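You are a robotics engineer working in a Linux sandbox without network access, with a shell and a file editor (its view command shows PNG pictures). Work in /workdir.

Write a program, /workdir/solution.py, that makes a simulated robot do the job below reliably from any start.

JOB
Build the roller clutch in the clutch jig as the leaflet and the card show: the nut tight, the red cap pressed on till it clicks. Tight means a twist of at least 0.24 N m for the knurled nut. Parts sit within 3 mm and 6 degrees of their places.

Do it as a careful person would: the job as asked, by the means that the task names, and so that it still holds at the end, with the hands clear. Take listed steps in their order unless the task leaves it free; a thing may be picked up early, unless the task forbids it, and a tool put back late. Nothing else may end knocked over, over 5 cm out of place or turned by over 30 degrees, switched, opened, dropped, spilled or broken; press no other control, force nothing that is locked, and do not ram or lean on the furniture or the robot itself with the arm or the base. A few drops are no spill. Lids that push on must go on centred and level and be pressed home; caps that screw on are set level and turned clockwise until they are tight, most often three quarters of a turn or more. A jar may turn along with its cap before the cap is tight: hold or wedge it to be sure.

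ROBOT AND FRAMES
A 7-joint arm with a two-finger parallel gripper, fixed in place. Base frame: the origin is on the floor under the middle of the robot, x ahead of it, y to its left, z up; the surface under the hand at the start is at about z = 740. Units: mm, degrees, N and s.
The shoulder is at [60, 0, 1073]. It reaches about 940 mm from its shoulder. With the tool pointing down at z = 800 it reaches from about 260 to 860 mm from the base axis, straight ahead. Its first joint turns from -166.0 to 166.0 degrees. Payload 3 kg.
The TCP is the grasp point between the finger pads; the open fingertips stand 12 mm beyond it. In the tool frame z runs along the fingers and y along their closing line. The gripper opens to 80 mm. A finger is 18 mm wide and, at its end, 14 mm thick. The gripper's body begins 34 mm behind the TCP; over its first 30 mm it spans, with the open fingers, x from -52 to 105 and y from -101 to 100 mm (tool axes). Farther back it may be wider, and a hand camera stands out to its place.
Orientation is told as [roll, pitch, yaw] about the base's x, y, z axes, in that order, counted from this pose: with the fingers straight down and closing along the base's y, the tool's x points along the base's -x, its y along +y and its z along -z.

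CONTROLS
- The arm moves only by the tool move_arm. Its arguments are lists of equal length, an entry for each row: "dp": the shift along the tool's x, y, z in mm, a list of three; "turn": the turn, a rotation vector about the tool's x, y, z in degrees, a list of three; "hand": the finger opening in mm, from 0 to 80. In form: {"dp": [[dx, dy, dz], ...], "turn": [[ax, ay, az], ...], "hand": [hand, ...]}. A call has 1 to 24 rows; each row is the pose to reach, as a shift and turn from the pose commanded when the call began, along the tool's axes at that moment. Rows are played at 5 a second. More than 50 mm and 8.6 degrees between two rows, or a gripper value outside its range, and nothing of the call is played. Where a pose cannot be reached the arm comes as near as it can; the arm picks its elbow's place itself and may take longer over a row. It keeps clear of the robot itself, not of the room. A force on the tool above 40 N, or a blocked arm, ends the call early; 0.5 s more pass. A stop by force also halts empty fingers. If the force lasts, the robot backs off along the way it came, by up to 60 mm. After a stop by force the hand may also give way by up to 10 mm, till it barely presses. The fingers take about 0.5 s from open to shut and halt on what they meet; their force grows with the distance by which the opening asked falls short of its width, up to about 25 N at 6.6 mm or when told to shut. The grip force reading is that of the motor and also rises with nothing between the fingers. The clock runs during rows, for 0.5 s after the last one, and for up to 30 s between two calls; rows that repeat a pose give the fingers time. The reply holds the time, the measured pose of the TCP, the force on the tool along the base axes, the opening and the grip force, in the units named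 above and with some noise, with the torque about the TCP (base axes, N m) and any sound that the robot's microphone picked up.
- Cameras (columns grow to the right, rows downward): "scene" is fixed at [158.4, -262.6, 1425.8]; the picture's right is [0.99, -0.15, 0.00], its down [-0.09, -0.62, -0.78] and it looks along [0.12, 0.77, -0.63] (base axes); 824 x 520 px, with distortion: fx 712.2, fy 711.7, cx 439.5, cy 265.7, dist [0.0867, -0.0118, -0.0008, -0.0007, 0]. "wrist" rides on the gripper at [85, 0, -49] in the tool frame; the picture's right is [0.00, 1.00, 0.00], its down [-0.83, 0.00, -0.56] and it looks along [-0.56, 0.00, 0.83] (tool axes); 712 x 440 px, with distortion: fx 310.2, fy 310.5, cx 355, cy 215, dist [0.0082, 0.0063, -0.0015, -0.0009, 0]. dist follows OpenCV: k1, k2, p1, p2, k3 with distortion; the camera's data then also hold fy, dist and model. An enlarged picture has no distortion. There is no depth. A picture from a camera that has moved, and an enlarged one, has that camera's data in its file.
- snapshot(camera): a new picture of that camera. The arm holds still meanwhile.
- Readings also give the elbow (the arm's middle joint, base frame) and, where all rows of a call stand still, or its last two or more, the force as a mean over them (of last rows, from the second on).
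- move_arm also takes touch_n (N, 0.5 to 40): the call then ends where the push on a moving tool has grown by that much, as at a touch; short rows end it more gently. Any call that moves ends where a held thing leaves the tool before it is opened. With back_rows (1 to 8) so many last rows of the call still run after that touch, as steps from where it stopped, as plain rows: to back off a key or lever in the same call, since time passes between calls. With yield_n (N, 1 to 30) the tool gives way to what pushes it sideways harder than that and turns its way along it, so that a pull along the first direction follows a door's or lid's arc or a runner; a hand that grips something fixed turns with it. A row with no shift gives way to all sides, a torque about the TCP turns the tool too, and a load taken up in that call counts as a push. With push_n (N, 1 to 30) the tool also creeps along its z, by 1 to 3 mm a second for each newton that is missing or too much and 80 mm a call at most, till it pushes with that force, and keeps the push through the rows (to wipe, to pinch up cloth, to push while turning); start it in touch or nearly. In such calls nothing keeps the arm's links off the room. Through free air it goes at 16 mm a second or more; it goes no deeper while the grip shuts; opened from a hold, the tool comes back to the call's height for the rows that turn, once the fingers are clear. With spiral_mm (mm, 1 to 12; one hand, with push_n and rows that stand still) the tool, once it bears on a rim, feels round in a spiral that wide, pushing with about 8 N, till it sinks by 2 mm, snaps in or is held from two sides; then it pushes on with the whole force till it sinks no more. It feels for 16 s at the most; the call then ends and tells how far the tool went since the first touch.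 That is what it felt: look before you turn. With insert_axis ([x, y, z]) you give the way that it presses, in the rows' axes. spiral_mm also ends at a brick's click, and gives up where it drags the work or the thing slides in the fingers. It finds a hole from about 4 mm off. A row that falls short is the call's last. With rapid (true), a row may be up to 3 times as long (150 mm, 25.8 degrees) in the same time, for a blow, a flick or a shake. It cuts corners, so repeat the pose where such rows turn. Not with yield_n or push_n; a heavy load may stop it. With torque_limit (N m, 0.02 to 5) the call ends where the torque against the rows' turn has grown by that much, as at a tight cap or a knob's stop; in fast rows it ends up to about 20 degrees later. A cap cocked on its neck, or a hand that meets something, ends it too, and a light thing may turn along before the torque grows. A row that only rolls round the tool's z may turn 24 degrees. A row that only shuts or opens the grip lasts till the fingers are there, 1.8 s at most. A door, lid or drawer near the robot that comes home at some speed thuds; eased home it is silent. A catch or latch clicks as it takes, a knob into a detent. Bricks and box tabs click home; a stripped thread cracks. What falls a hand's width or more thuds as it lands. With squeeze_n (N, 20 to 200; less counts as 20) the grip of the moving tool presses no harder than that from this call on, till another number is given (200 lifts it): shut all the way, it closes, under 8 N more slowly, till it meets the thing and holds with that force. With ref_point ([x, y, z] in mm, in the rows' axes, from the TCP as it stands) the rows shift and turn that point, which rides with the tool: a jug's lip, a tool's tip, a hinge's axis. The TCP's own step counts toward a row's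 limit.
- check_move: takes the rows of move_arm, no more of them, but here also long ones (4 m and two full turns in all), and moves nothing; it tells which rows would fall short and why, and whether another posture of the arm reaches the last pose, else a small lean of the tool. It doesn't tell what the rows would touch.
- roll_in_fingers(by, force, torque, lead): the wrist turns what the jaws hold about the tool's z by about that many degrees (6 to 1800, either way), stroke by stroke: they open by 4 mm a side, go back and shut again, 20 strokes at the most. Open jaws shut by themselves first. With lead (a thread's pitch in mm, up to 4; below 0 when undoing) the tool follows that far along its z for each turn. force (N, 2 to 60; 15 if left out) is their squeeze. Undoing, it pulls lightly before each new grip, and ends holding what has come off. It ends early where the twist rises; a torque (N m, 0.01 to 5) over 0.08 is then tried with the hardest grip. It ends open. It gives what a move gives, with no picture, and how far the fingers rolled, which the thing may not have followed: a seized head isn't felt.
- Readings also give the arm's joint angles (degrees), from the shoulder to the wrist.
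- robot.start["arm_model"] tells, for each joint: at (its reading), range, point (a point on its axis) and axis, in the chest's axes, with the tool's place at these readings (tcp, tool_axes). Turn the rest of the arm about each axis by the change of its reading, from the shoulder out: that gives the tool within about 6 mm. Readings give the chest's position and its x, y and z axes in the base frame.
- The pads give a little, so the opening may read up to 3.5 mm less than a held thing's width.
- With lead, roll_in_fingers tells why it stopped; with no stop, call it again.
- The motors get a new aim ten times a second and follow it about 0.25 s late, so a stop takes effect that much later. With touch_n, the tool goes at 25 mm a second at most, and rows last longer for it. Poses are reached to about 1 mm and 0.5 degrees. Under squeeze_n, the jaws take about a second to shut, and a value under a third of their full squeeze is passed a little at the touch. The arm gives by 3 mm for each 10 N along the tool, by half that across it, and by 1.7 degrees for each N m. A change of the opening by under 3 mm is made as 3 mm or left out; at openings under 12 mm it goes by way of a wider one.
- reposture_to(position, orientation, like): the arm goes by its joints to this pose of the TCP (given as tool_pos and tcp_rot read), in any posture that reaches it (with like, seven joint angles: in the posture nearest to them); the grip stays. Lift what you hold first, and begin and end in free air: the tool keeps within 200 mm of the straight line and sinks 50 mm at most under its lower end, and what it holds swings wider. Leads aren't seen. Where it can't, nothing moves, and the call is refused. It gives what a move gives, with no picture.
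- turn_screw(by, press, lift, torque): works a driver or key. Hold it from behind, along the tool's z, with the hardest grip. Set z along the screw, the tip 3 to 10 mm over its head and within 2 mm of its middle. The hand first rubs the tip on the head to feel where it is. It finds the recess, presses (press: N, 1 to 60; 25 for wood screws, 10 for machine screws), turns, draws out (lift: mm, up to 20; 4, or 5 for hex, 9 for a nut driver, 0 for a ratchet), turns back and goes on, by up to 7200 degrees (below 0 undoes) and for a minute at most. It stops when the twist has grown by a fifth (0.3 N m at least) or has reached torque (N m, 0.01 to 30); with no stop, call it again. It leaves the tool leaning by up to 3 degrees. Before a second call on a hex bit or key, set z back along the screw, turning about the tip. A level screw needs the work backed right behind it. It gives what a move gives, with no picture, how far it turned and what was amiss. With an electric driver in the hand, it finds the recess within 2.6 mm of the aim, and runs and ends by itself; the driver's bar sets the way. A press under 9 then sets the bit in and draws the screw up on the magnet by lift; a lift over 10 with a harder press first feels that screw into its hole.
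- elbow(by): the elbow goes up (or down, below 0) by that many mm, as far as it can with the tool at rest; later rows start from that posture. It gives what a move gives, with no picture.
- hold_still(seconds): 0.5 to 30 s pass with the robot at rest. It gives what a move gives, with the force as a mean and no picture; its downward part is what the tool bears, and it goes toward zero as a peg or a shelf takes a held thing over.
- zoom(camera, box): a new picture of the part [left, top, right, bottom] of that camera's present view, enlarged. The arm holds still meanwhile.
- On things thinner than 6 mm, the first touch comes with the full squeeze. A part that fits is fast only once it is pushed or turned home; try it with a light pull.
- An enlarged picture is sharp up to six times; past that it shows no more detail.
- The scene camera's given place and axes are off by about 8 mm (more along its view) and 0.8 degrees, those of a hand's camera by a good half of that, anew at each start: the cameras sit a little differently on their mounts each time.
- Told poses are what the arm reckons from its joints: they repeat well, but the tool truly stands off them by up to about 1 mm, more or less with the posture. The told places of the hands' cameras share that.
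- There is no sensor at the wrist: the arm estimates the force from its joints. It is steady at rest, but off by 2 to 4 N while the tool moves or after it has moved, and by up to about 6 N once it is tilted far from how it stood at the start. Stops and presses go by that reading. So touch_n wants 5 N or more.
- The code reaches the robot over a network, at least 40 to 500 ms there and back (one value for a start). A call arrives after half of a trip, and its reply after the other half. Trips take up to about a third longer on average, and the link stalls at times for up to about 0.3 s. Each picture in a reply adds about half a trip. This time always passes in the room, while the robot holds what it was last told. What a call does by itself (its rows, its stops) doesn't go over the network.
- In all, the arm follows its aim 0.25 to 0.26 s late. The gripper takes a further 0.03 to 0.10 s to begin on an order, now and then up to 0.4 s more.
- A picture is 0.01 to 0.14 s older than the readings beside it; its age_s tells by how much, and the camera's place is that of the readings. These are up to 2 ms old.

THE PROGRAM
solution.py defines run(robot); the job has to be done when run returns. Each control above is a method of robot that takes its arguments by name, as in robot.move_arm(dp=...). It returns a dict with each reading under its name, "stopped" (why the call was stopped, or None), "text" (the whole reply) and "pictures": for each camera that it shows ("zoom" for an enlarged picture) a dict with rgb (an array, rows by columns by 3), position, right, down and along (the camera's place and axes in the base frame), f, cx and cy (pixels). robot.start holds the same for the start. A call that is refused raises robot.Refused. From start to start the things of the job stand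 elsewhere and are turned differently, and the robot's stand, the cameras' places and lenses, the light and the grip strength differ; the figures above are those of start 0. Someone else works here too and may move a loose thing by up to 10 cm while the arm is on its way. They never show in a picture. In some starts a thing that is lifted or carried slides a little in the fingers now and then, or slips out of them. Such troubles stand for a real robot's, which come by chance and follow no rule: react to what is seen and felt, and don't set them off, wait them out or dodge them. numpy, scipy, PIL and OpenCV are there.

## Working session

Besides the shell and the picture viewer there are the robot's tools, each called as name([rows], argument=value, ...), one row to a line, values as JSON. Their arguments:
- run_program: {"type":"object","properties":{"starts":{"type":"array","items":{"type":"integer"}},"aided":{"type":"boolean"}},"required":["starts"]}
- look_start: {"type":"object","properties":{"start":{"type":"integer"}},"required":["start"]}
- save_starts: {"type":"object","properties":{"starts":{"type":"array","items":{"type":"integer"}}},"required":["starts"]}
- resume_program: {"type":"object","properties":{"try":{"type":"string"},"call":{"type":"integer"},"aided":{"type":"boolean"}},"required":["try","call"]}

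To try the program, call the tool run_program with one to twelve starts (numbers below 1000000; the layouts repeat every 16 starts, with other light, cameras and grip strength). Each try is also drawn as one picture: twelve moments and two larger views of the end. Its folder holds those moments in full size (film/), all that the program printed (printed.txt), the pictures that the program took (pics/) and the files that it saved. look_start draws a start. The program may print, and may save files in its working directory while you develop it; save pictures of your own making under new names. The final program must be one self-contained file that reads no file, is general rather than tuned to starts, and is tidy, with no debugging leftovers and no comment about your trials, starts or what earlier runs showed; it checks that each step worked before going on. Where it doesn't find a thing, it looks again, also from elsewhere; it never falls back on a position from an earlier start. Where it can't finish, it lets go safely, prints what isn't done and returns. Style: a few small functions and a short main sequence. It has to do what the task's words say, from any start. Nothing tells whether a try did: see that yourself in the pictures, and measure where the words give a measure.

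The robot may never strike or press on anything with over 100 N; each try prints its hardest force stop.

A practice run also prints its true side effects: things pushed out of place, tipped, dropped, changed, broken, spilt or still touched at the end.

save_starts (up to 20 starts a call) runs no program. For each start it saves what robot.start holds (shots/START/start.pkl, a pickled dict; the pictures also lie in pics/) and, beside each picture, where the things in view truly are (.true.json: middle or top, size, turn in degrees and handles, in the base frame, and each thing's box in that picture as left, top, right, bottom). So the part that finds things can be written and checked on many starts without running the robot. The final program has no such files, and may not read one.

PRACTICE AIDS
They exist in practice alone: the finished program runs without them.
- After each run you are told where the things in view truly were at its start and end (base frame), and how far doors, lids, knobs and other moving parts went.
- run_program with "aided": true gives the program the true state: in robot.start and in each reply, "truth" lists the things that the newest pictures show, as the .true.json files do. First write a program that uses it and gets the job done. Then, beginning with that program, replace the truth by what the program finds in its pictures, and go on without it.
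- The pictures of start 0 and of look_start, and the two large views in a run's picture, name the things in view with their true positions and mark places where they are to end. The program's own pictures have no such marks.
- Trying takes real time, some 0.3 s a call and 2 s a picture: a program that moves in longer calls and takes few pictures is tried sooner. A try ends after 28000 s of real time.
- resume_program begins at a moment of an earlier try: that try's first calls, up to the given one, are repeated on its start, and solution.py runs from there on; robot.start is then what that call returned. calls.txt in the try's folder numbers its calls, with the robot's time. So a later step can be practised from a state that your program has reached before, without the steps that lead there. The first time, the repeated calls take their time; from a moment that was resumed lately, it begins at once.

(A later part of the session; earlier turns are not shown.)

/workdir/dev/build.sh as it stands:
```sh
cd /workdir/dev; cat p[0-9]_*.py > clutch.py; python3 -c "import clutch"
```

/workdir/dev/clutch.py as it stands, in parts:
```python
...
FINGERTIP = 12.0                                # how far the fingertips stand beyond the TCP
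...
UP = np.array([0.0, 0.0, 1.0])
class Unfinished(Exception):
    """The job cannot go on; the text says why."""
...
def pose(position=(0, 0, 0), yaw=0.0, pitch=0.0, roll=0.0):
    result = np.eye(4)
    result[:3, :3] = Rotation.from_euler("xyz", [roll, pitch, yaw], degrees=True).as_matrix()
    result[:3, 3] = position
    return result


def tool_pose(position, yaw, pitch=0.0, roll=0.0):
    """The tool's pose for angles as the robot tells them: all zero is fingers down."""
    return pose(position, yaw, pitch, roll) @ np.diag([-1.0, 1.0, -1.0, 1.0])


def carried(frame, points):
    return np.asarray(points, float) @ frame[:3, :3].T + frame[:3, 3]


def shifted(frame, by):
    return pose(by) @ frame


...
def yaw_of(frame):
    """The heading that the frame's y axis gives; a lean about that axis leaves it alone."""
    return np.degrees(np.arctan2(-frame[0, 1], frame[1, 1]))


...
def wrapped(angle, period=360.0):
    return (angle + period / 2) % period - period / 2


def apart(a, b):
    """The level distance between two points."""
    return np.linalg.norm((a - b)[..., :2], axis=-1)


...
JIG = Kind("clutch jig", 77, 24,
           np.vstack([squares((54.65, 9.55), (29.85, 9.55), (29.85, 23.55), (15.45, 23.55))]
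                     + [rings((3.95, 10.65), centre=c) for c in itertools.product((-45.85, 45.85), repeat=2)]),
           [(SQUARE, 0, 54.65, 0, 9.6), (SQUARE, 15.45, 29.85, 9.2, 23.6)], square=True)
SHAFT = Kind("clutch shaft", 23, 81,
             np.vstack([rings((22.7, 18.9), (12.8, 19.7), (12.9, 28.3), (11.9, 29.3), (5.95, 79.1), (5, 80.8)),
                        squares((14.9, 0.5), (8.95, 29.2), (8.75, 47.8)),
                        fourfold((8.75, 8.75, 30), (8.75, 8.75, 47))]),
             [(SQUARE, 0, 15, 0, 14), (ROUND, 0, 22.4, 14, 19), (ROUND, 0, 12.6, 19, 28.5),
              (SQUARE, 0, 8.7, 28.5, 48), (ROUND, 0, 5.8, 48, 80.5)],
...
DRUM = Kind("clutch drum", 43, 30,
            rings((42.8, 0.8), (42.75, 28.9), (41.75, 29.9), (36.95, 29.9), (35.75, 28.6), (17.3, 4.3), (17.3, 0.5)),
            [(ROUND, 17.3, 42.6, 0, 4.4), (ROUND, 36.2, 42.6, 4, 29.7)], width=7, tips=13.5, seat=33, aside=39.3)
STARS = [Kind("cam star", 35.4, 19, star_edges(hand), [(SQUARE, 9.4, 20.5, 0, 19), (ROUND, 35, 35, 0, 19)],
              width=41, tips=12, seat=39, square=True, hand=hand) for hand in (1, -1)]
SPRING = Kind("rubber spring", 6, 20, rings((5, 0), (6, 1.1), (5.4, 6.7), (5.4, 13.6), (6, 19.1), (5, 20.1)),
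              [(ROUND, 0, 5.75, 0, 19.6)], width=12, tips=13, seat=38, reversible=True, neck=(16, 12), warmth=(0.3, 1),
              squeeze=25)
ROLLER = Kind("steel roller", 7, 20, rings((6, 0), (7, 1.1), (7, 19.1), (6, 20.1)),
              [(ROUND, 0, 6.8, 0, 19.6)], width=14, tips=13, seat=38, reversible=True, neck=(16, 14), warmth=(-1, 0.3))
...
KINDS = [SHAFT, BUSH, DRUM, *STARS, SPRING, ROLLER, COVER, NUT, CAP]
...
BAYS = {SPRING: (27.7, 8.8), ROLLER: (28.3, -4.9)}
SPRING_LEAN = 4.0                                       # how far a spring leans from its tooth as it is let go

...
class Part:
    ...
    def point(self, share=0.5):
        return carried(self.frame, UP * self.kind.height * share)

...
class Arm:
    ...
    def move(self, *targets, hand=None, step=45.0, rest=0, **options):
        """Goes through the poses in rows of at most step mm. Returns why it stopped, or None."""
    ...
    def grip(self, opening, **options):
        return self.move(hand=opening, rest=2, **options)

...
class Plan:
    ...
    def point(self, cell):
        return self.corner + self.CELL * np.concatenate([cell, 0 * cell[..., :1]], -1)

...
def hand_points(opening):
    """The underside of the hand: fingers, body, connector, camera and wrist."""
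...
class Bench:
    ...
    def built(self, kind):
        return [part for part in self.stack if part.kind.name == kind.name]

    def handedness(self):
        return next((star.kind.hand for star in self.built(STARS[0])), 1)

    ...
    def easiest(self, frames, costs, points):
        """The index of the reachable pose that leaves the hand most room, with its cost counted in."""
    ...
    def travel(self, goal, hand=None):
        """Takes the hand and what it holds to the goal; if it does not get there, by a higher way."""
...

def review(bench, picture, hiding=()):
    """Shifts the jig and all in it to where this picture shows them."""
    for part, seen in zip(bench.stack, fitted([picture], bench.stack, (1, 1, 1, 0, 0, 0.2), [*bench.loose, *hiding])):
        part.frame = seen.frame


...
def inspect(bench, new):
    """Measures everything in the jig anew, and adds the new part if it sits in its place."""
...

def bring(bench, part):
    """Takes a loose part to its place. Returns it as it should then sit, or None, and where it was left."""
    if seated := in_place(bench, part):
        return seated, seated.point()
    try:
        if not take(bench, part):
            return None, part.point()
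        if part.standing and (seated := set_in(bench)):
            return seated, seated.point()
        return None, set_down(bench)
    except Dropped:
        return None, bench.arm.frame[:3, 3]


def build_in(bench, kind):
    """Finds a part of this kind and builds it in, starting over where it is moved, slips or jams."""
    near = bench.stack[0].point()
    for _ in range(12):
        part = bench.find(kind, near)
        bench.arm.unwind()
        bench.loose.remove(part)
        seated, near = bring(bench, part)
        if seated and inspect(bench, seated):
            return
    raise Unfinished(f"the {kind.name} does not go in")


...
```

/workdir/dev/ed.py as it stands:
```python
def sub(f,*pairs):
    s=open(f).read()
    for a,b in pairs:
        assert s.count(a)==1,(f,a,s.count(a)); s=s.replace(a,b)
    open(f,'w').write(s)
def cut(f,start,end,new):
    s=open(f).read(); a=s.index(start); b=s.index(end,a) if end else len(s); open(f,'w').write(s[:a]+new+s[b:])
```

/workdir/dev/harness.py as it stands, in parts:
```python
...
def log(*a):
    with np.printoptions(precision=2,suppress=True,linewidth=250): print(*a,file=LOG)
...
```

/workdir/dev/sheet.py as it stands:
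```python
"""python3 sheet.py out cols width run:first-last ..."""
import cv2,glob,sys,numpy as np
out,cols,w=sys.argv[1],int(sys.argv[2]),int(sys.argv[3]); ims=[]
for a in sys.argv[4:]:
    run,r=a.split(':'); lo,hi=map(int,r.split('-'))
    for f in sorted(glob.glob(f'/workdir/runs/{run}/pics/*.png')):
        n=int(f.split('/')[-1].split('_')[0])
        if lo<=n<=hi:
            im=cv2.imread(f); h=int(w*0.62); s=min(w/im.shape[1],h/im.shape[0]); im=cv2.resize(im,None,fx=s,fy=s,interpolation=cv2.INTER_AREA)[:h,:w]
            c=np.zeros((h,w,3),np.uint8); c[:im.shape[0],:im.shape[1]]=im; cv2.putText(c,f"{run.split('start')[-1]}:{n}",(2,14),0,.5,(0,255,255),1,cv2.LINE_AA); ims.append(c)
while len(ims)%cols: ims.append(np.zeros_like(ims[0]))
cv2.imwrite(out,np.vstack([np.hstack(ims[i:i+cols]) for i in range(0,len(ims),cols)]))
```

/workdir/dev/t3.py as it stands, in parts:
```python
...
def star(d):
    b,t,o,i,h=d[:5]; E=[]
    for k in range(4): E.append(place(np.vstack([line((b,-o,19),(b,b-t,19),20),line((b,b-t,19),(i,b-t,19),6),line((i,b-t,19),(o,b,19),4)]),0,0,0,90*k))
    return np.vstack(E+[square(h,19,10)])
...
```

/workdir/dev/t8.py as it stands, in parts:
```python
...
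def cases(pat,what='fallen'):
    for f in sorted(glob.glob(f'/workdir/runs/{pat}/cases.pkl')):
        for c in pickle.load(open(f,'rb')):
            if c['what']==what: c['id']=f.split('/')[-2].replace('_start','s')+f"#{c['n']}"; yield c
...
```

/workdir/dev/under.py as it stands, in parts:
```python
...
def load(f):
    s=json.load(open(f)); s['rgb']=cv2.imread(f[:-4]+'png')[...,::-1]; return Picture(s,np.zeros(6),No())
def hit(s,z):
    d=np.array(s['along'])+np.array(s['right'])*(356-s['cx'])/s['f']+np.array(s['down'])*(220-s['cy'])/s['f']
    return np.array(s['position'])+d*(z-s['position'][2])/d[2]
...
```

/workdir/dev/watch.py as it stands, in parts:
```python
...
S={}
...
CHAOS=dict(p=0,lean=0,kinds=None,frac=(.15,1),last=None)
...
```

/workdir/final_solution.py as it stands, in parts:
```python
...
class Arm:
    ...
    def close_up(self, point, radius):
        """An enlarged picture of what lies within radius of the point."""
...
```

```bash
cd /workdir; cd dev; python3 under.py '085_*'; cd ..; python3 - <<'E'
import glob
for s in range(130,142):
    ns=sorted((int(f.split('/')[-1][:3]),f.split('_')[-1][:-4]) for f in glob.glob(f'/workdir/runs/085_start{s}/pics/*.png'))
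    print(s,[(n,n-ns[i-1][0]) for i,(n,k) in enumerate(ns) if k=='wrist' and n>60])
E
```

```text
130: s 1.0 r 5.4 unclear 1 | 131: s 2.0 r 0.8 unclear 0 | 132: s 1.8 r 2.0 unclear 0 | 133: s 1.8 r 0.6 unclear 2 | 134: s 2.9 r 1.0 unclear 1 | 135: s 1.2 r 0.7 unclear 1 | 136: s 1.5 r 1.0 unclear 1 | 137: s 3.3 r 4.6 unclear 2 | 138: s 2.4 r 1.4 unclear 1 | 139: s 0.8 r 1.1 unclear 3 | 140: s 2.0 r 1.3 unclear 1 | 141: s 1.3 r 1.8 unclear 1
130 [(112, 8), (159, 3), (207, 8), (294, 7), (343, 7), (442, 7)]
131 []
132 [(287, 8), (320, 18), (350, 14), (379, 3)]
133 [(109, 8), (166, 9), (203, 18)]
134 [(62, 3)]
135 [(85, 4)]
136 []
137 [(137, 9), (170, 17), (231, 3), (259, 16), (431, 7)]
138 []
139 [(188, 3), (217, 15)]
140 []
141 [(238, 4)]
```

View /workdir/pics/a.png

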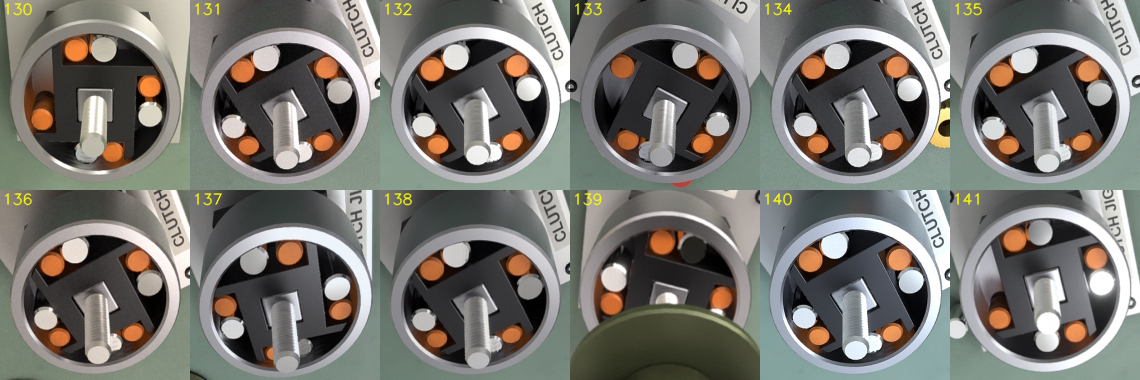

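```bash
cd /workdir/dev; python3 - <<'E' > /tmp/args.txt
import glob,json,sys,numpy as np,cv2
from clutch import *
from under import hit
out=[]
for s in (130,133,137,139,141):
    run=f'/workdir/runs/085_start{s}'
    fs=sorted(glob.glob(run+'/pics/*_zoom.json')); J=[json.load(open(f)) for f in fs]
    H=np.array([hit(j,777) for j in J]); mid=H[np.argmax([(apart(H,h)<8).sum() for h in H])]
    c=[]
    for f,j,h in zip(fs,J,H):
        if apart(h,mid)<14:
            im=cv2.imread(f[:-4]+'png').astype(float); b,g,r=im[...,0],im[...,1],im[...,2]
            o=((r>1.4*g)&(g>1.25*b)&(r>100)&(g>.4*r)).mean()
            c.append((int(f.split('/')[-1][:3]),round(j['position'][2]),round(100*o,1)))
    print(s,c[-11:])
E
cat /tmp/args.txt
```

```text
130 [(393, 965, np.float64(1.9)), (403, 908, np.float64(0.7)), (411, 977, np.float64(1.9)), (466, 917, np.float64(0.8)), (473, 984, np.float64(0.0)), (485, 914, np.float64(0.0)), (492, 983, np.float64(0.0)), (494, 929, np.float64(0.0)), (533, 919, np.float64(0.0)), (544, 915, np.float64(0.2)), (552, 984, np.float64(0.9))]
133 [(354, 895, np.float64(0.5)), (364, 964, np.float64(1.4)), (374, 885, np.float64(0.5)), (381, 954, np.float64(1.1)), (393, 916, np.float64(0.5)), (400, 984, np.float64(0.0)), (411, 890, np.float64(0.0)), (420, 928, np.float64(0.0)), (455, 918, np.float64(0.0)), (466, 938, np.float64(0.0)), (473, 1007, np.float64(0.8))]
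137 [(363, 965, np.float64(1.7)), (374, 896, np.float64(0.6)), (381, 965, np.float64(1.5)), (393, 873, np.float64(0.5)), (401, 941, np.float64(1.1)), (455, 914, np.float64(0.0)), (462, 983, np.float64(0.0)), (464, 930, np.float64(0.0)), (499, 919, np.float64(0.0)), (510, 915, np.float64(0.0)), (517, 983, np.float64(0.4))]
139 [(325, 964, np.float64(1.8)), (335, 896, np.float64(0.7)), (343, 965, np.float64(2.0)), (353, 916, np.float64(1.0)), (361, 986, np.float64(0.1)), (371, 913, np.float64(0.0)), (379, 982, np.float64(0.0)), (381, 930, np.float64(0.0)), (417, 919, np.float64(0.1)), (428, 914, np.float64(0.3)), (436, 984, np.float64(1.0))]
141 [(281, 895, np.float64(0.7)), (289, 964, np.float64(1.3)), (300, 920, np.float64(3.7)), (307, 988, np.float64(1.6)), (340, 916, np.float64(0.7)), (347, 985, np.float64(0.0)), (359, 914, np.float64(0.0)), (366, 982, np.float64(0.0)), (405, 919, np.float64(0.0)), (416, 915, np.float64(0.1)), (423, 984, np.float64(0.8))]
```

```bash
cd /workdir; ls runs/085_start141/pics | grep png | awk -F_ '$1>=300 && $1<=347' | tr '\n' ' '; python3 dev/sheet.py pics/b.png 3 520 085_start130:411-411 085_start133:381-381 085_start137:401-401 085_start139:343-343 085_start141:318-330
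```

```text
300_zoom.png 307_zoom.png 310_zoom.png 312_zoom.png 321_zoom.png 322_zoom.png 328_zoom.png 332_zoom.png 334_zoom.png 340_zoom.png 341_zoom.png 347_zoom.png 
```

View /workdir/pics/b.png

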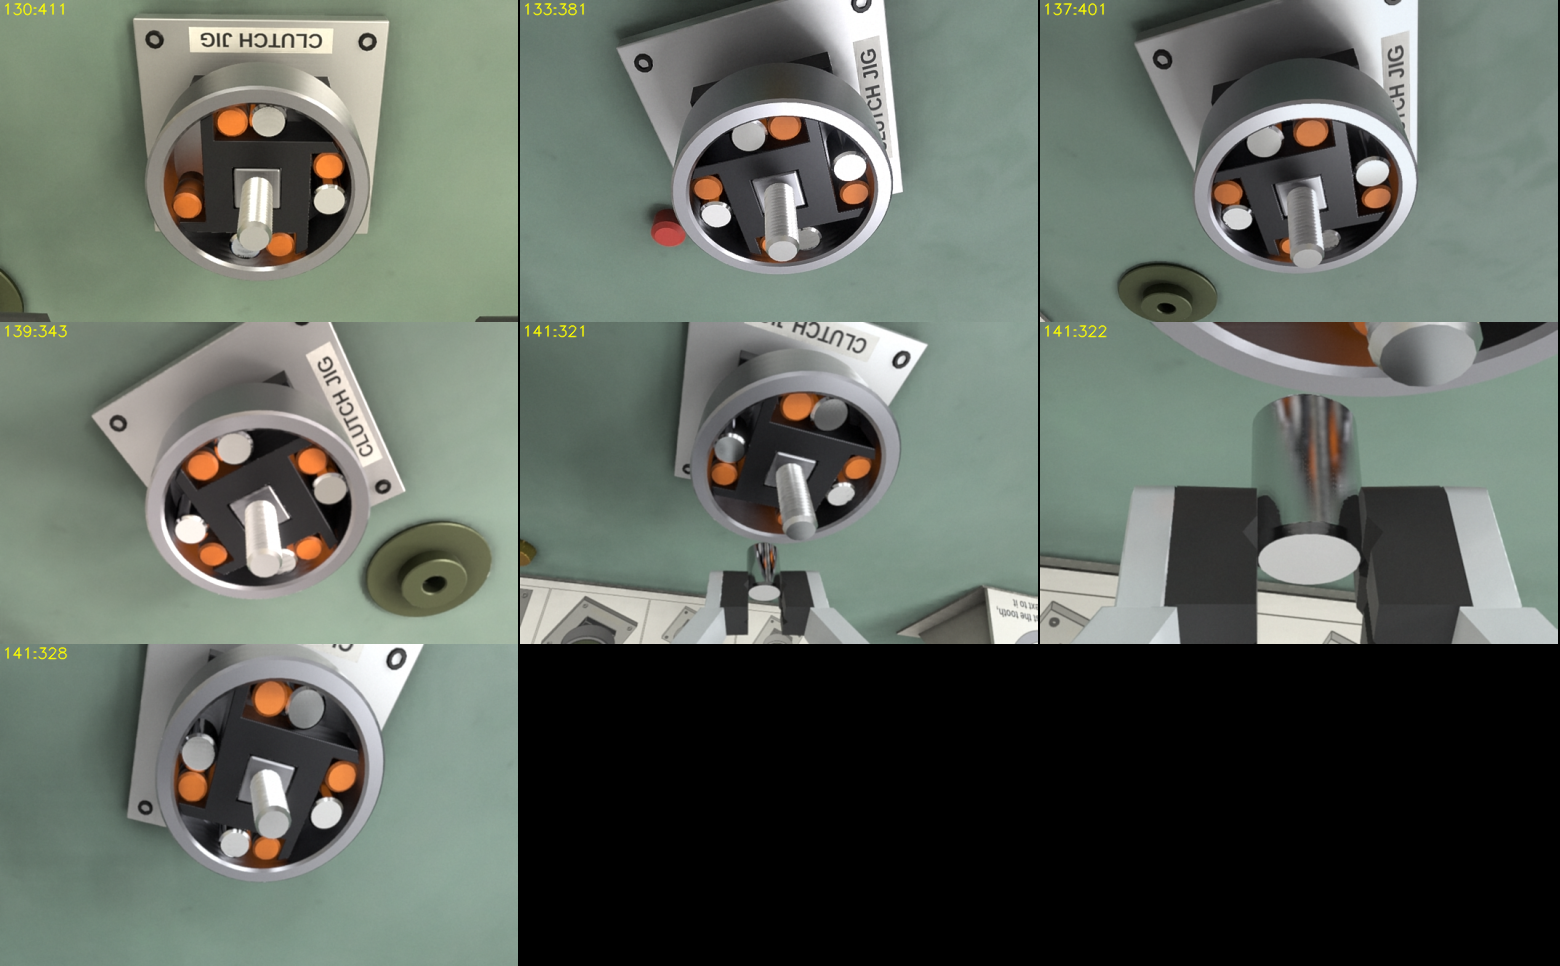

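```bash
cd /workdir; python3 dev/sheet.py pics/a.png 4 380 085_start130:412-467; cd dev; python3 under2.py 085_start137:401 085_start137:381 085_start137:363; sed -n 1,400p /workdir/runs/085_start137/calls.txt | awk 'NR>=300{printf "%s %s; ",$1,substr($4,1,1)}' | cut -c1-10
```

```text
/workdir/runs/085_start137/pics/401_zoom.json drum 0.41 star 0.44 1.6/0.58 1.2/0.34 3.3/0.60 2.0/0.75 1.0/0.67 3.4/0.34 1.4/0.69 4.6/0.69
/workdir/runs/085_start137/pics/381_zoom.json drum 0.32 star 0.30 1.2/0.58 2.9/0.62 2.4/0.48 2.4/0.51 1.4/0.17 2.4/0.26 2.1/0.54 1.1/0.63
/workdir/runs/085_start137/pics/363_zoom.json drum 0.31 star 0.34 3.0/0.63 2.9/0.56 0.9/0.69 2.5/0.70 4.0/0.09 2.0/0.58 0.1/0.73 4.5/0.12
300 m; 301
```

View /workdir/pics/a.png

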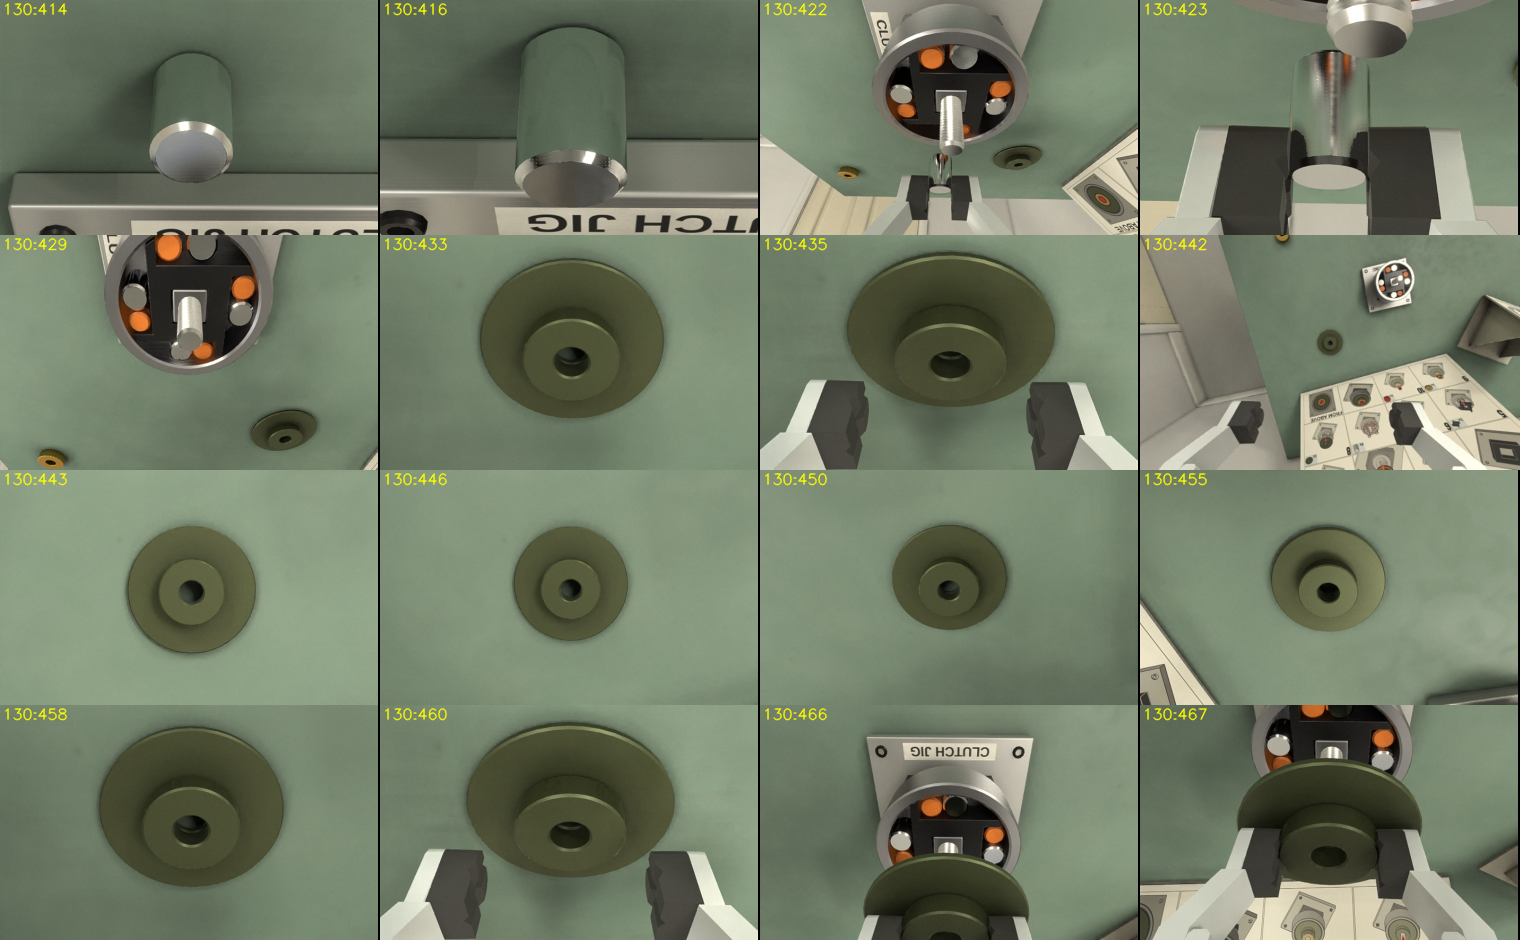

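View /workdir/pics/b.png

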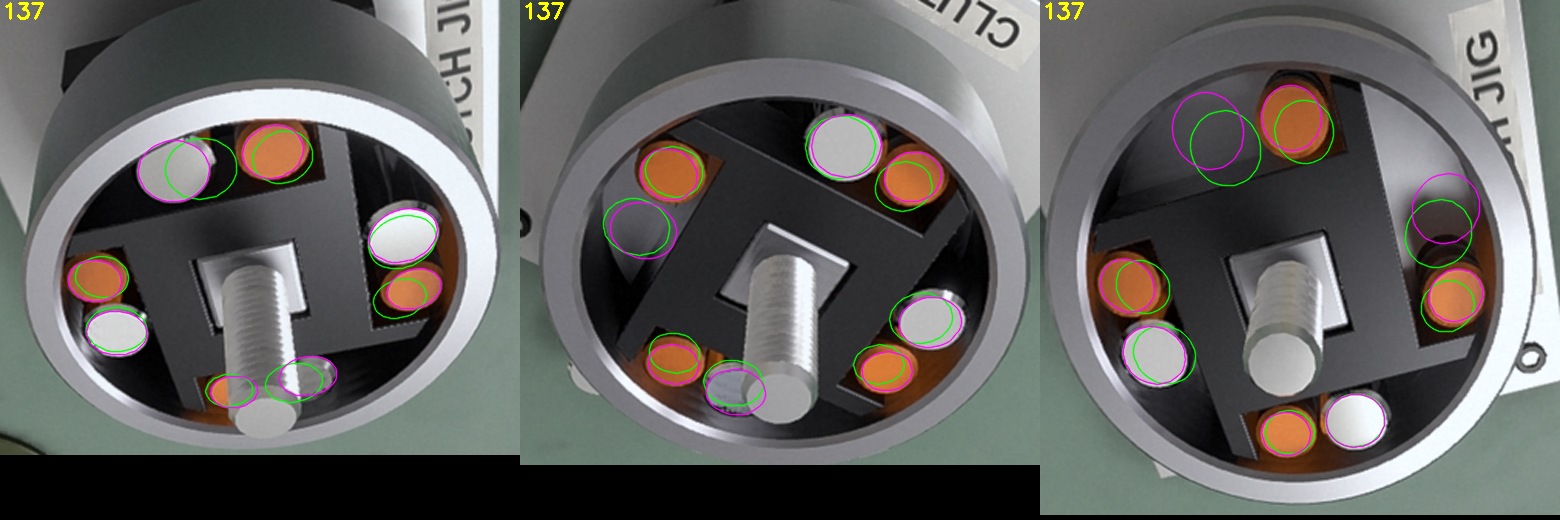

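```bash
cd /workdir; cd dev; python3 - <<'E'
import glob,json
from clutch import *
from under import load,hit
run='/workdir/runs/085_start137'
for f in sorted(glob.glob(run+'/pics/*_zoom.json')):
    n=int(f.split('/')[-1][:3])
    if n in (329,346,363,381,401):
        s=json.load(open(f)); print(n,np.round(s['position']),np.round(s['along'],2),np.round(s['right'],2))
print([f.split('/')[-1][:3] for f in sorted(glob.glob(run+'/pics/*.png'))][-50:])
E
cd ..; python3 dev/sheet.py pics/a.png 4 380 085_start137:374-401; sed -n 345,385p runs/085_start137/calls.txt | awk '{printf "%s %s %s; ",$1,$2,substr($4,1,2)}'; ls dev
```

```text
363 [251. 562. 965.] [-0.28  0.49 -0.83] [-0.87 -0.49  0.01]
381 [192. 514. 965.] [ 0.15  0.54 -0.83] [-0.96  0.26  0.  ]
401 [305. 517. 941.] [-0.38  0.67 -0.64] [-0.87 -0.49  0.  ]
['307', '311', '313', '319', '320', '326', '330', '332', '338', '339', '345', '348', '350', '356', '357', '363', '366', '368', '374', '375', '381', '385', '387', '393', '394', '401', '404', '406', '411', '412', '418', '422', '424', '431', '432', '435', '438', '443', '447', '449', '455', '456', '462', '464', '499', '503', '505', '510', '511', '517']
345 630.0 mo; 346 630.6 ch; 347 635.4 mo; 348 636.6 mo; 349 636.8 zo; 350 637.7 zo; 351 639.0 mo; 352 640.6 mo; 353 641.9 mo; 354 643.5 mo; 355 645.1 mo; 356 645.3 zo; 357 647.3 ch; 358 650.7 mo; 359 651.1 zo; 360 652.8 mo; 361 653.0 zo; 362 654.9 mo; 363 656.3 mo; 364 656.9 ch; 365 660.7 mo; 366 660.9 zo; 367 661.7 zo; 368 663.0 mo; 369 665.4 mo; 370 666.7 mo; 371 668.6 mo; 372 669.9 mo; 373 670.2 zo; 374 672.3 ch; 375 675.6 mo; 376 675.9 zo; 377 677.5 mo; 378 677.8 zo; 379 679.6 mo; 380 680.9 mo; 381 681.5 ch; 382 682.9 mo; 383 685.0 mo; 384 687.8 mo; 385 688.0 sn; __pycache__
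base.py
bays.py
baystat.py
bayx.py
build.sh
cal7.npy
capx.py
clutch.py
drops.py
dropstat.py
dropx.py
ed.py
farx.py
fit.py
ft.py
g.py
harness.py
kin.py
lg.py
log.txt
lowers.py
mech.py
p1_shapes.py
p2_vision.py
p3_arm.py
p4_bench.py
p5_find_calib.py
p6_bench.py
p7_job.py
rel.py
sheet.py
t1.py
t10.py
t11.py
t12.py
t13.py
t14.py
t15.py
t16.py
t17.py
t2.py
t3.py
t4.py
t5.py
t6.py
t7.py
t8.py
t9.py
under.py
under2.py
watch.py
```

View /workdir/pics/a.png

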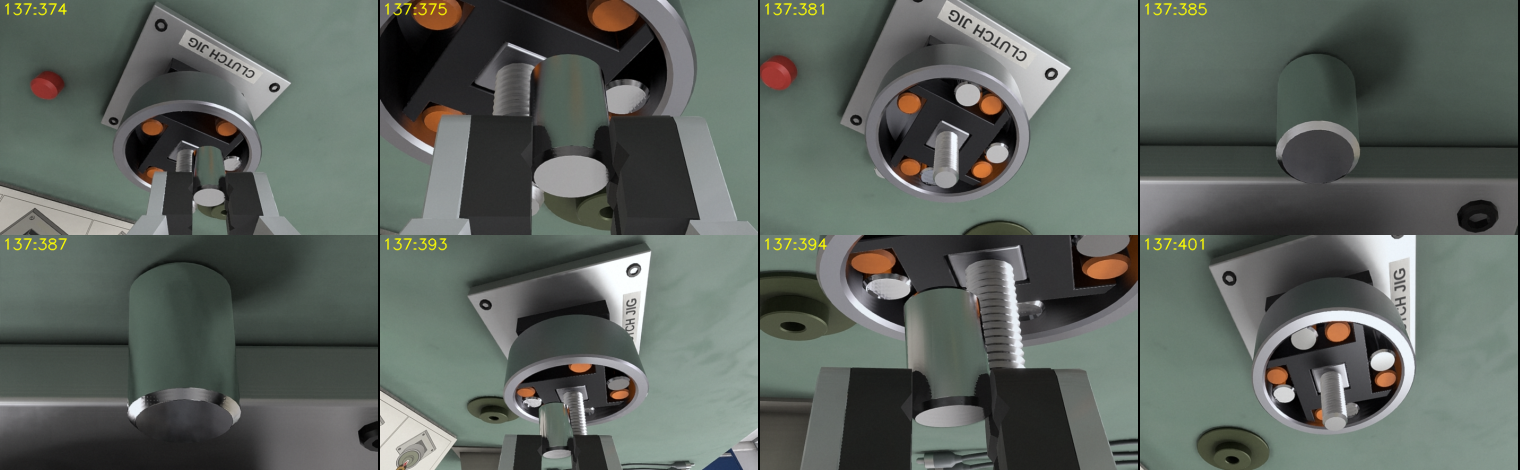

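```bash
cd /workdir/dev; cat > strays.py <<'E'
"""measured offsets of springs/rollers from their aim, along the pocket: python3 strays.py globs"""
import sys,glob,pickle
from clutch import *
K=[JIG,*KINDS]; out={SPRING:[],ROLLER:[]}
for f in sorted(f for a in sys.argv[1:] for f in glob.glob(f'/workdir/runs/{a}/cases.pkl')):
    for c in pickle.load(open(f,'rb')):
        if c['what']=='built' and c['ok'] and K[c['new'][0]] in BAYS:
            kind=K[c['new'][0]]; k,fr=next((K[i],fr) for i,fr in c['stack'] if K[i] in STARS)
            p=max((carried(np.linalg.inv(fr@pose(yaw=90*q)),c['new'][1][:3,3]) for q in range(4)),key=lambda p:p[0])
            out[kind].append(BAYS[kind][1]-p[1]*k.hand)
for k,v in out.items(): print(k.name,len(v),np.round(np.percentile(v,[0,10,50,90]),1),np.round(sorted(v)[-8:],1))
E
python3 strays.py '05*' '06*' '071*'; cat ed.py; grep -n "def places_of" -A12 p7_job.py | head -3; grep -n "BAYS" p*.py
```

```text
rubber spring 20 [-1.2 -1.  -0.4  0.5] [0.1 0.2 0.2 0.3 0.4 0.5 0.6 0.9]
steel roller 20 [-1.3 -0.8  0.   0.6] [0.1 0.1 0.2 0.5 0.6 0.6 0.8 0.9]
def sub(f,*pairs):
    s=open(f).read()
    for a,b in pairs:
        assert s.count(a)==1,(f,a,s.count(a)); s=s.replace(a,b)
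    open(f,'w').write(s)
def cut(f,start,end,new):
    s=open(f).read(); a=s.index(start); b=s.index(end,a) if end else len(s); open(f,'w').write(s[:a]+new+s[b:])
128:def places_of(bench, kind):
129-    """The free places where a part of this kind belongs."""
130-    host = bench.stack[0] if kind is SHAFT else bench.built(STARS[0] if kind in BAYS else SHAFT)[0]
p1_shapes.py:189:BAYS = {SPRING: (27.7, 8.8), ROLLER: (28.3, -4.9)}
p7_job.py:130:    host = bench.stack[0] if kind is SHAFT else bench.built(STARS[0] if kind in BAYS else SHAFT)[0]
p7_job.py:132:    if kind not in BAYS:
p7_job.py:134:    x, y = BAYS[kind]
p7_job.py:201:    entry = max(part.point(1)[2] for part in bench.stack if kind not in BAYS or part.kind is not SHAFT) - place[2, 3]
```

```bash
cd /workdir/dev; python3 - <<'E'
from ed import *
cut('p7_job.py','def places_of(bench, kind):','def review(','''def bays_of(bench, kind):
    """The four places of the springs or of the rollers."""
    star, (x, y) = bench.built(STARS[0])[0], BAYS[kind]
    return [star.frame @ pose(yaw=90 * k) @ pose((x, y * star.kind.hand, kind.seat - star.kind.seat)) for k in range(4)]


def places_of(bench, kind):
    """The free places where a part of this kind belongs."""
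    if kind in BAYS:
        return [bay for bay in bays_of(bench, kind)
                if all(apart(bay[:3, 3], part.point()) > 10 for part in bench.built(kind))]
    host = bench.stack[0] if kind is SHAFT else bench.built(SHAFT)[0]
    return [host.frame @ pose((0, 0, kind.seat - host.kind.seat))]


def in_place(bench, part):
    """The part at the height of its seat if it has come to stand in its place or in its bay, or else None."""
    for place in places_of(bench, part.kind):
        off, turn = part.frame[:3, 3] - place[:3, 3], wrapped(yaw_of(place) - yaw_of(part.frame), 90)
        if (part.standing and np.hypot(*off[:2]) < (20 if part.kind in BAYS else 3) and abs(off[2]) < 3
                and abs(turn) * part.kind.square < 5):
            return replace(part, frame=shifted(part.frame, -UP * off[2]))
    return None


''')
sub('p7_job.py',('def bring(bench, part):','''def turn_drum(bench, angle):
    """Pinches the drum's rim, above the parts that stand in it, and turns the drum by this angle."""
    arm, drum, opening = bench.arm, bench.built(DRUM)[0], DRUM.width + 6
    holds = [drum.frame @ tool_pose(UP * (RIM + FINGERTIP), yaw) @ pose((0, side * DRUM.aside, 0))
             for yaw in range(0, 360, 15) for side in (1, -1)]
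    hold = holds[bench.easiest(holds, np.zeros(len(holds)), hand_points(opening))]
    bench.travel(shifted(hold, UP * 40), hand=opening)
    arm.move(shifted(hold, UP * 8), rest=1)
    arm.move(hold, step=2, touch_n=7)
    arm.grip(0, squeeze_n=20)
    held = np.linalg.inv(drum.frame) @ arm.aim
    arm.move(*[drum.frame @ pose(yaw=turn) @ held for turn in np.linspace(0, angle, 9)[1:]], rest=1)
    arm.grip(opening)
    arm.move(shifted(arm.aim, UP * 95), step=25)


def settle(bench, part):
    """Where a spring or a roller has landed too far from its tooth, turns the drum, whose floor carries it up.
    Returns whether the part is still seen in its bay."""
    bay = min(bays_of(bench, part.kind), key=lambda bay: apart(bay[:3, 3], part.point()))
    for allowed in (1.6, 1.6, 2.0, 2.4):
        short = -carried(np.linalg.inv(bay), part.point())[1] * bench.handedness()
        if short < allowed:
            return True
        turn_drum(bench, np.degrees((short + 2) / BAYS[part.kind][0]) * bench.handedness())
        bench.stack.remove(part)
        part.frame = bay
        if not inspect(bench, part):
            return False
    raise Unfinished(f"a {part.kind.name} stands too far from its place")


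def bring(bench, part):'''),
('        if seated and inspect(bench, seated):\n','        if seated and inspect(bench, seated) and (kind not in BAYS or settle(bench, seated)):\n'))
sub('p1_shapes.py',('SPRING_LEAN = 4.0 ','RIM = 26.4                                              # height over the drum\'s foot at which fingers clear the star\nSPRING_LEAN = 4.0 '))
E
sh build.sh; awk 'length>120' clutch.py; grep -n "RIM" clutch.py
```

```text
190:RIM = 26.4                                              # height over the drum's foot at which fingers clear the star
1324:    holds = [drum.frame @ tool_pose(UP * (RIM + FINGERTIP), yaw) @ pose((0, side * DRUM.aside, 0))
```

```bash
cd /workdir/dev; python3 - <<'E'
from ed import *
cut('p7_job.py','def settle(bench, part):','def bring(','''def settle(bench, part):
    """Where a spring or a roller has landed too far from its tooth, turns the drum, whose floor carries it up.
    Returns whether the part is still seen in its bay."""
    bay = min(bays_of(bench, part.kind), key=lambda bay: apart(bay[:3, 3], part.point()))

    def shortfall():
        return -carried(np.linalg.inv(bay), part.point())[1] * bench.handedness()

    for _ in range(3):
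        if shortfall() < 1.6:
            break
        turn_drum(bench, np.degrees((shortfall() + 2) / BAYS[part.kind][0]) * bench.handedness())
        bench.stack.remove(part)
        part.frame = bay
        if not inspect(bench, part):
            return False
    if shortfall() > 2.4:
        raise Unfinished(f"a {part.kind.name} stands too far from its place")
    return True


''')
E
sh build.sh; cat > strayx.py <<'E'
"""dev: lets springs and rollers go too far from the tooth, to try settle()"""
from watch import *
import watch
OFF={C.SPRING:[0,3,0,9],C.ROLLER:[0,3,0,3]}
_si=C.set_in
def set_in(b):
    kind=b.arm.held.kind
    if kind not in OFF or not OFF[kind]: return _si(b)
    off=OFF[kind].pop(0); x,y=old=C.BAYS[kind]
    if off: C.BAYS[kind]=(27.8,y-off)
    try: r=_si(b)
    finally: C.BAYS[kind]=old
    if r and off: r.frame=C.shifted(r.frame,C.places_of(b,kind)[0][:3,3]-r.frame[:3,3]); log('CHAOS stray',kind.name,off)
    return r
C.set_in=set_in
def table(b):
    T=S['spy'].truth or []; st=[t for t in T if t['name']=='cam star']; h=b.handedness()
    if not st: return ''
    f=C.pose(st[0]['centre'],st[0]['yaw']); out=[]
    for t in T:
        if t['name'] in('rubber spring','steel roller') and C.apart(np.array(t['centre']),f[:3,3])<36:
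            p=max((C.carried(np.linalg.inv(f@C.pose(yaw=90*q)),t['centre']) for q in range(4)),key=lambda p:p[0])
            out.append(f"{t['name'].split()[1][0]}{p[1]*h:.1f}"+(f"!t{t['tilt']}" if 3<t['tilt']<177 else ''))
    d=[t for t in T if t['name']=='clutch drum']
    return ' '.join(out)+f" star {st[0]['yaw']} drum {d[0]['yaw'] if d else None}"
_td=C.turn_drum
def turn_drum(b,angle):
    print(f'turn {angle:.0f}: before',table(b)); log('TURN',angle); _td(b,angle); b.arm.close_up(b.stack[0].point(1.5),68); print('   after',table(b))
C.turn_drum=turn_drum
_bi=C.build_in
def build_in(b,kind):
    if kind is C.COVER: print('final',table(b))
    _bi(b,kind)
C.build_in=build_in
E
cd ..; cat > solution.py <<'E'
import sys; sys.path.insert(0,'/workdir/dev')
from strayx import run, CHAOS, OFF
E
```

```text
(no output)
```

run_program(starts=[8], aided=true)

```text
start 8: the program ran to its end; ended at 411 s after 261 calls; force stops 1, the hardest at 40 N; side effects: none; picture: runs/086_start8/film.png
truly, at the start (base frame, mm): clutch shaft middle [349.0, 335.0, 780.0], turned -51.0 degrees; bronze bush middle [500.0, -16.0, 744.0], turned -56.0 degrees; clutch drum middle [454.0, 420.0, 755.0], turned 76.0 degrees; cam star middle [376.0, 156.0, 750.0], turned 3.0 degrees; rubber spring middle [407.0, 305.0, 750.0], turned 107.0 degrees; steel roller middle [535.0, 269.0, 750.0], turned -126.0 degrees; rubber spring middle [546.0, -98.0, 750.0], turned -117.0 degrees; steel roller middle [579.0, -43.0, 750.0], turned -180.0 degrees; rubber spring middle [342.0, 222.0, 750.0], turned 109.0 degrees; steel roller middle [361.0, 98.0, 750.0], turned 86.0 degrees; rubber spring middle [474.0, -161.0, 750.0], turned -63.0 degrees; steel roller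 middle [434.0, 68.0, 750.0], turned -45.0 degrees; clutch cover middle [628.0, 231.0, 746.0], turned -146.0 degrees; knurled nut middle [369.0, 50.0, 745.0], turned -90.0 degrees; thread cap middle [319.0, -141.0, 747.0], turned -1.0 degrees; clutch leaflet middle [815.0, 115.0, 873.0], turned -94.0 degrees
truly, at the end (base frame, mm): clutch shaft middle [502.0, 125.0, 790.0], turned -179.0 degrees; clutch drum middle [502.0, 125.0, 788.0], turned 56.0 degrees; cam star middle [502.0, 125.0, 789.0], turned 2.0 degrees; rubber spring middle [475.0, 116.0, 788.0], turned 44.0 degrees; steel roller middle [535.0, 269.0, 750.0], turned -126.0 degrees; rubber spring middle [492.0, 152.0, 788.0], turned -33.0 degrees; steel roller middle [579.0, -43.0, 750.0], turned -180.0 degrees; rubber spring middle [529.0, 117.0, 789.0], turned 51.0 degrees; steel roller middle [361.0, 98.0, 750.0], turned 86.0 degrees; rubber spring middle [528.0, 136.0, 788.0], turned -11.0 degrees; steel roller middle [434.0, 68.0, 750.0], turned -45.0 degrees; clutch cover middle [628.0, 231.0, 746.0], turned -146.0 degrees; knurled nut middle [369.0, 50.0, 745.0], turned -90.0 degrees; thread cap middle [319.0, -141.0, 747.0], turned -1.0 degrees
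event: the clutch shaft slipped out of the fingers
turn 11: before s6.0 s9.0 star 0.0 drum 46.0
   after s10.0 s10.0 star 0.0 drum 56.0
Not done: a place is out of reach. Not built in: rubber spring, steel roller, steel roller, steel roller, steel roller, clutch cover, knurled nut, thread cap.
```

```bash
cd /workdir; L=runs/086_start8/log.txt; grep -n "passed its limit" $L | cut -c1-260; n=$(grep -n "^TURN" $L | head -1 | cut -d: -f1); sed -n "$n,$((n+14))p" $L | cut -c1-215; grep -n "CHAOS\|EASIEST\|^INSPECT\|^LOCATE" $L | tail -9 | cut -c1-200
```

```text
484:  #197 t285.2 move_a {'n': 2, 'd': [0.0, -0.0, 0.0], 'h': 0.0, 'squeeze_n': 25} -> [407.9, 305.2, 766.4] [-0.1, 0.2, 45.2] F [-0.9, -0.5, -0.8] Tz 0.02 op 10.4 21.8 j3 23.5 stopped in row 2: the force on the tool passed its limit at 40 N (the readings are 
TURN 10.587773295305073
  #180 check_move {'n': 9, 'd': [46.2, -51.8, 99.9], 'h': 80.0} every row is in reach
EASIEST [511.85  86.34 812.11] twist 4 lean 0 room [  1.49 146.22 195.94] strain 0.1 cost 0.0
  #181 t265.7 move_a {'n': 12, 'd': [47.6, -49.4, 60.0], 'h': 13.0} -> [511.6, 86.4, 852.2] [-0.1, 0.1, 15.1] F [-1.5, 0.5, 1.3] Tz -0.06 op 12.7 0.0 j3 20.4  
  #182 t266.6 move_a {'n': 2, 'd': [-0.0, -0.0, 32.0], 'h': 13.0} -> [511.9, 86.6, 820.2] [-0.1, 0.1, 15.2] F [-0.4, 1.2, 1.1] Tz 0.1 op 12.7 0.0 j3 20.3  
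  #183 t268.2 move_a {'n': 5, 'd': [0.0, -0.0, 8.0], 'h': 13.0, 'touch_n': 7} -> [512.1, 86.8, 812.2] [-0.1, 0.1, 15.2] F [-0.8, 0.2, 0.3] Tz 0.09 op 12.7 0.1 j3 19.3  
  #184 t269.4 move_a {'n': 2, 'd': [0.0, -0.0, -0.0], 'h': 0.0, 'squeeze_n': 20} -> [512.1, 86.7, 812.2] [-0.1, 0.1, 15.2] F [-0.8, -0.2, 0.2] Tz 0.1 op 7.5 29.0 j3 19.3  {'mean force': [-0.85, -0.08, 0.22]}
  #185 t271.8 move_a {'n': 9, 'd': [-7.2, 0.7, -0.0], 'h': 0.0} -> [518.7, 89.3, 812.2] [0.0, 0.2, 25.7] F [-1.6, -0.3, 1.3] Tz -0.07 op 7.5 29.2 j3 21.1  
  #186 t272.9 move_a {'n': 2, 'd': [-0.0, 0.0, 0.0], 'h': 13.0} -> [518.7, 89.3, 812.2] [0.0, 0.2, 25.7] F [-1.6, -0.5, 1.4] Tz -0.06 op 12.5 0.2 j3 21.0  {'mean force': [-1.62, -0.45, 1.43]}
  #187 t274.5 move_a {'n': 4, 'd': [0.0, 0.0, -95.0], 'h': 13.0} -> [518.6, 88.9, 907.0] [0.0, 0.0, 25.8] F [-0.1, 0.2, 1.3] Tz 0.06 op 12.5 0.0 j3 28.3  
  #188 zoom {'camera': 'wrist', 'box': [249, 65, 588, 275]} 
  #189 t276.0 move_a {'n': 2, 'd': [0.0, 0.0, 0.0], 'h': 80.0} -> [518.7, 88.9, 907.0] [0.0, 0.0, 25.8] F [0.0, 0.4, 1.2] Tz 0.05 op 79.6 0.0 j3 28.3  {'mean force': [-0.07, 0.25, 1.22]}
  #190 zoom {'camera': 'wrist', 'box': [249, 65, 589, 274]} 
REVIEW clutch jig [501.12 124.9  741.  ] ypr [ 0.13 -0.   -0.  ] s0.00
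      measure rubber spring [491.78 151.47 778.62] ypr [89.9  0.  -0. ] s0.73
545:CHAOS stray rubber spring 9
557:INSPECT False rubber spring [  9.35 -28.63  37.12] ypr [-30.62   0.    -0.  ] s0.14 | T [529.0, 117.0, 789.0] y51.0 t41 z[776.0, 802.0]
572:EASIEST [578.39 111.63 943.68] twist 0 lean 24 room [ 50.    40.   161.45] strain 0.0 cost 0.0
576:EASIEST [510.8   97.07 903.38] twist -90 lean 0 room [ 50.   105.91 184.71] strain 1.8 cost 0.0
580:EASIEST [510.8   97.07 903.38] twist 90 lean 0 room [ 50.   105.91 184.71] strain 1.8 cost 0.0
586:EASIEST [596.09 132.38 941.27] twist 0 lean 24 room [ 50.    32.45 145.49] strain 0.0 cost 0.0
590:EASIEST [528.96 115.8  900.97] twist -90 lean 0 room [ 50.    88.36 166.2 ] strain 1.8 cost 0.0
594:EASIEST [528.96 115.8  900.97] twist 90 lean 0 room [ 50.    88.36 166.2 ] strain 1.8 cost 0.0
599:LOCATE [528.8 116.2 787.3] tilt 34 s0.52 | T [529.0, 117.0, 789.0] y51.0 t41 z[776.0, 802.0]
```

```bash
cd /workdir/dev; python3 - <<'E'
from ed import *
cut('strayx.py','    off=OFF[kind].pop(0)','C.set_in=set_in','''    off=OFF[kind].pop(0); po=C.places_of
    if off: C.places_of=lambda b,k:[f@C.pose((27.8-C.BAYS[k][0],-off*b.handedness(),0)) for f in po(b,k)]
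    try: r=_si(b)
    finally: C.places_of=po
    if r and off: r.frame=C.shifted(r.frame,C.places_of(b,kind)[0][:3,3]-r.frame[:3,3]); log('CHAOS stray',kind.name,off)
    return r
''')
E
cd ..
```

```text
(no output)
```

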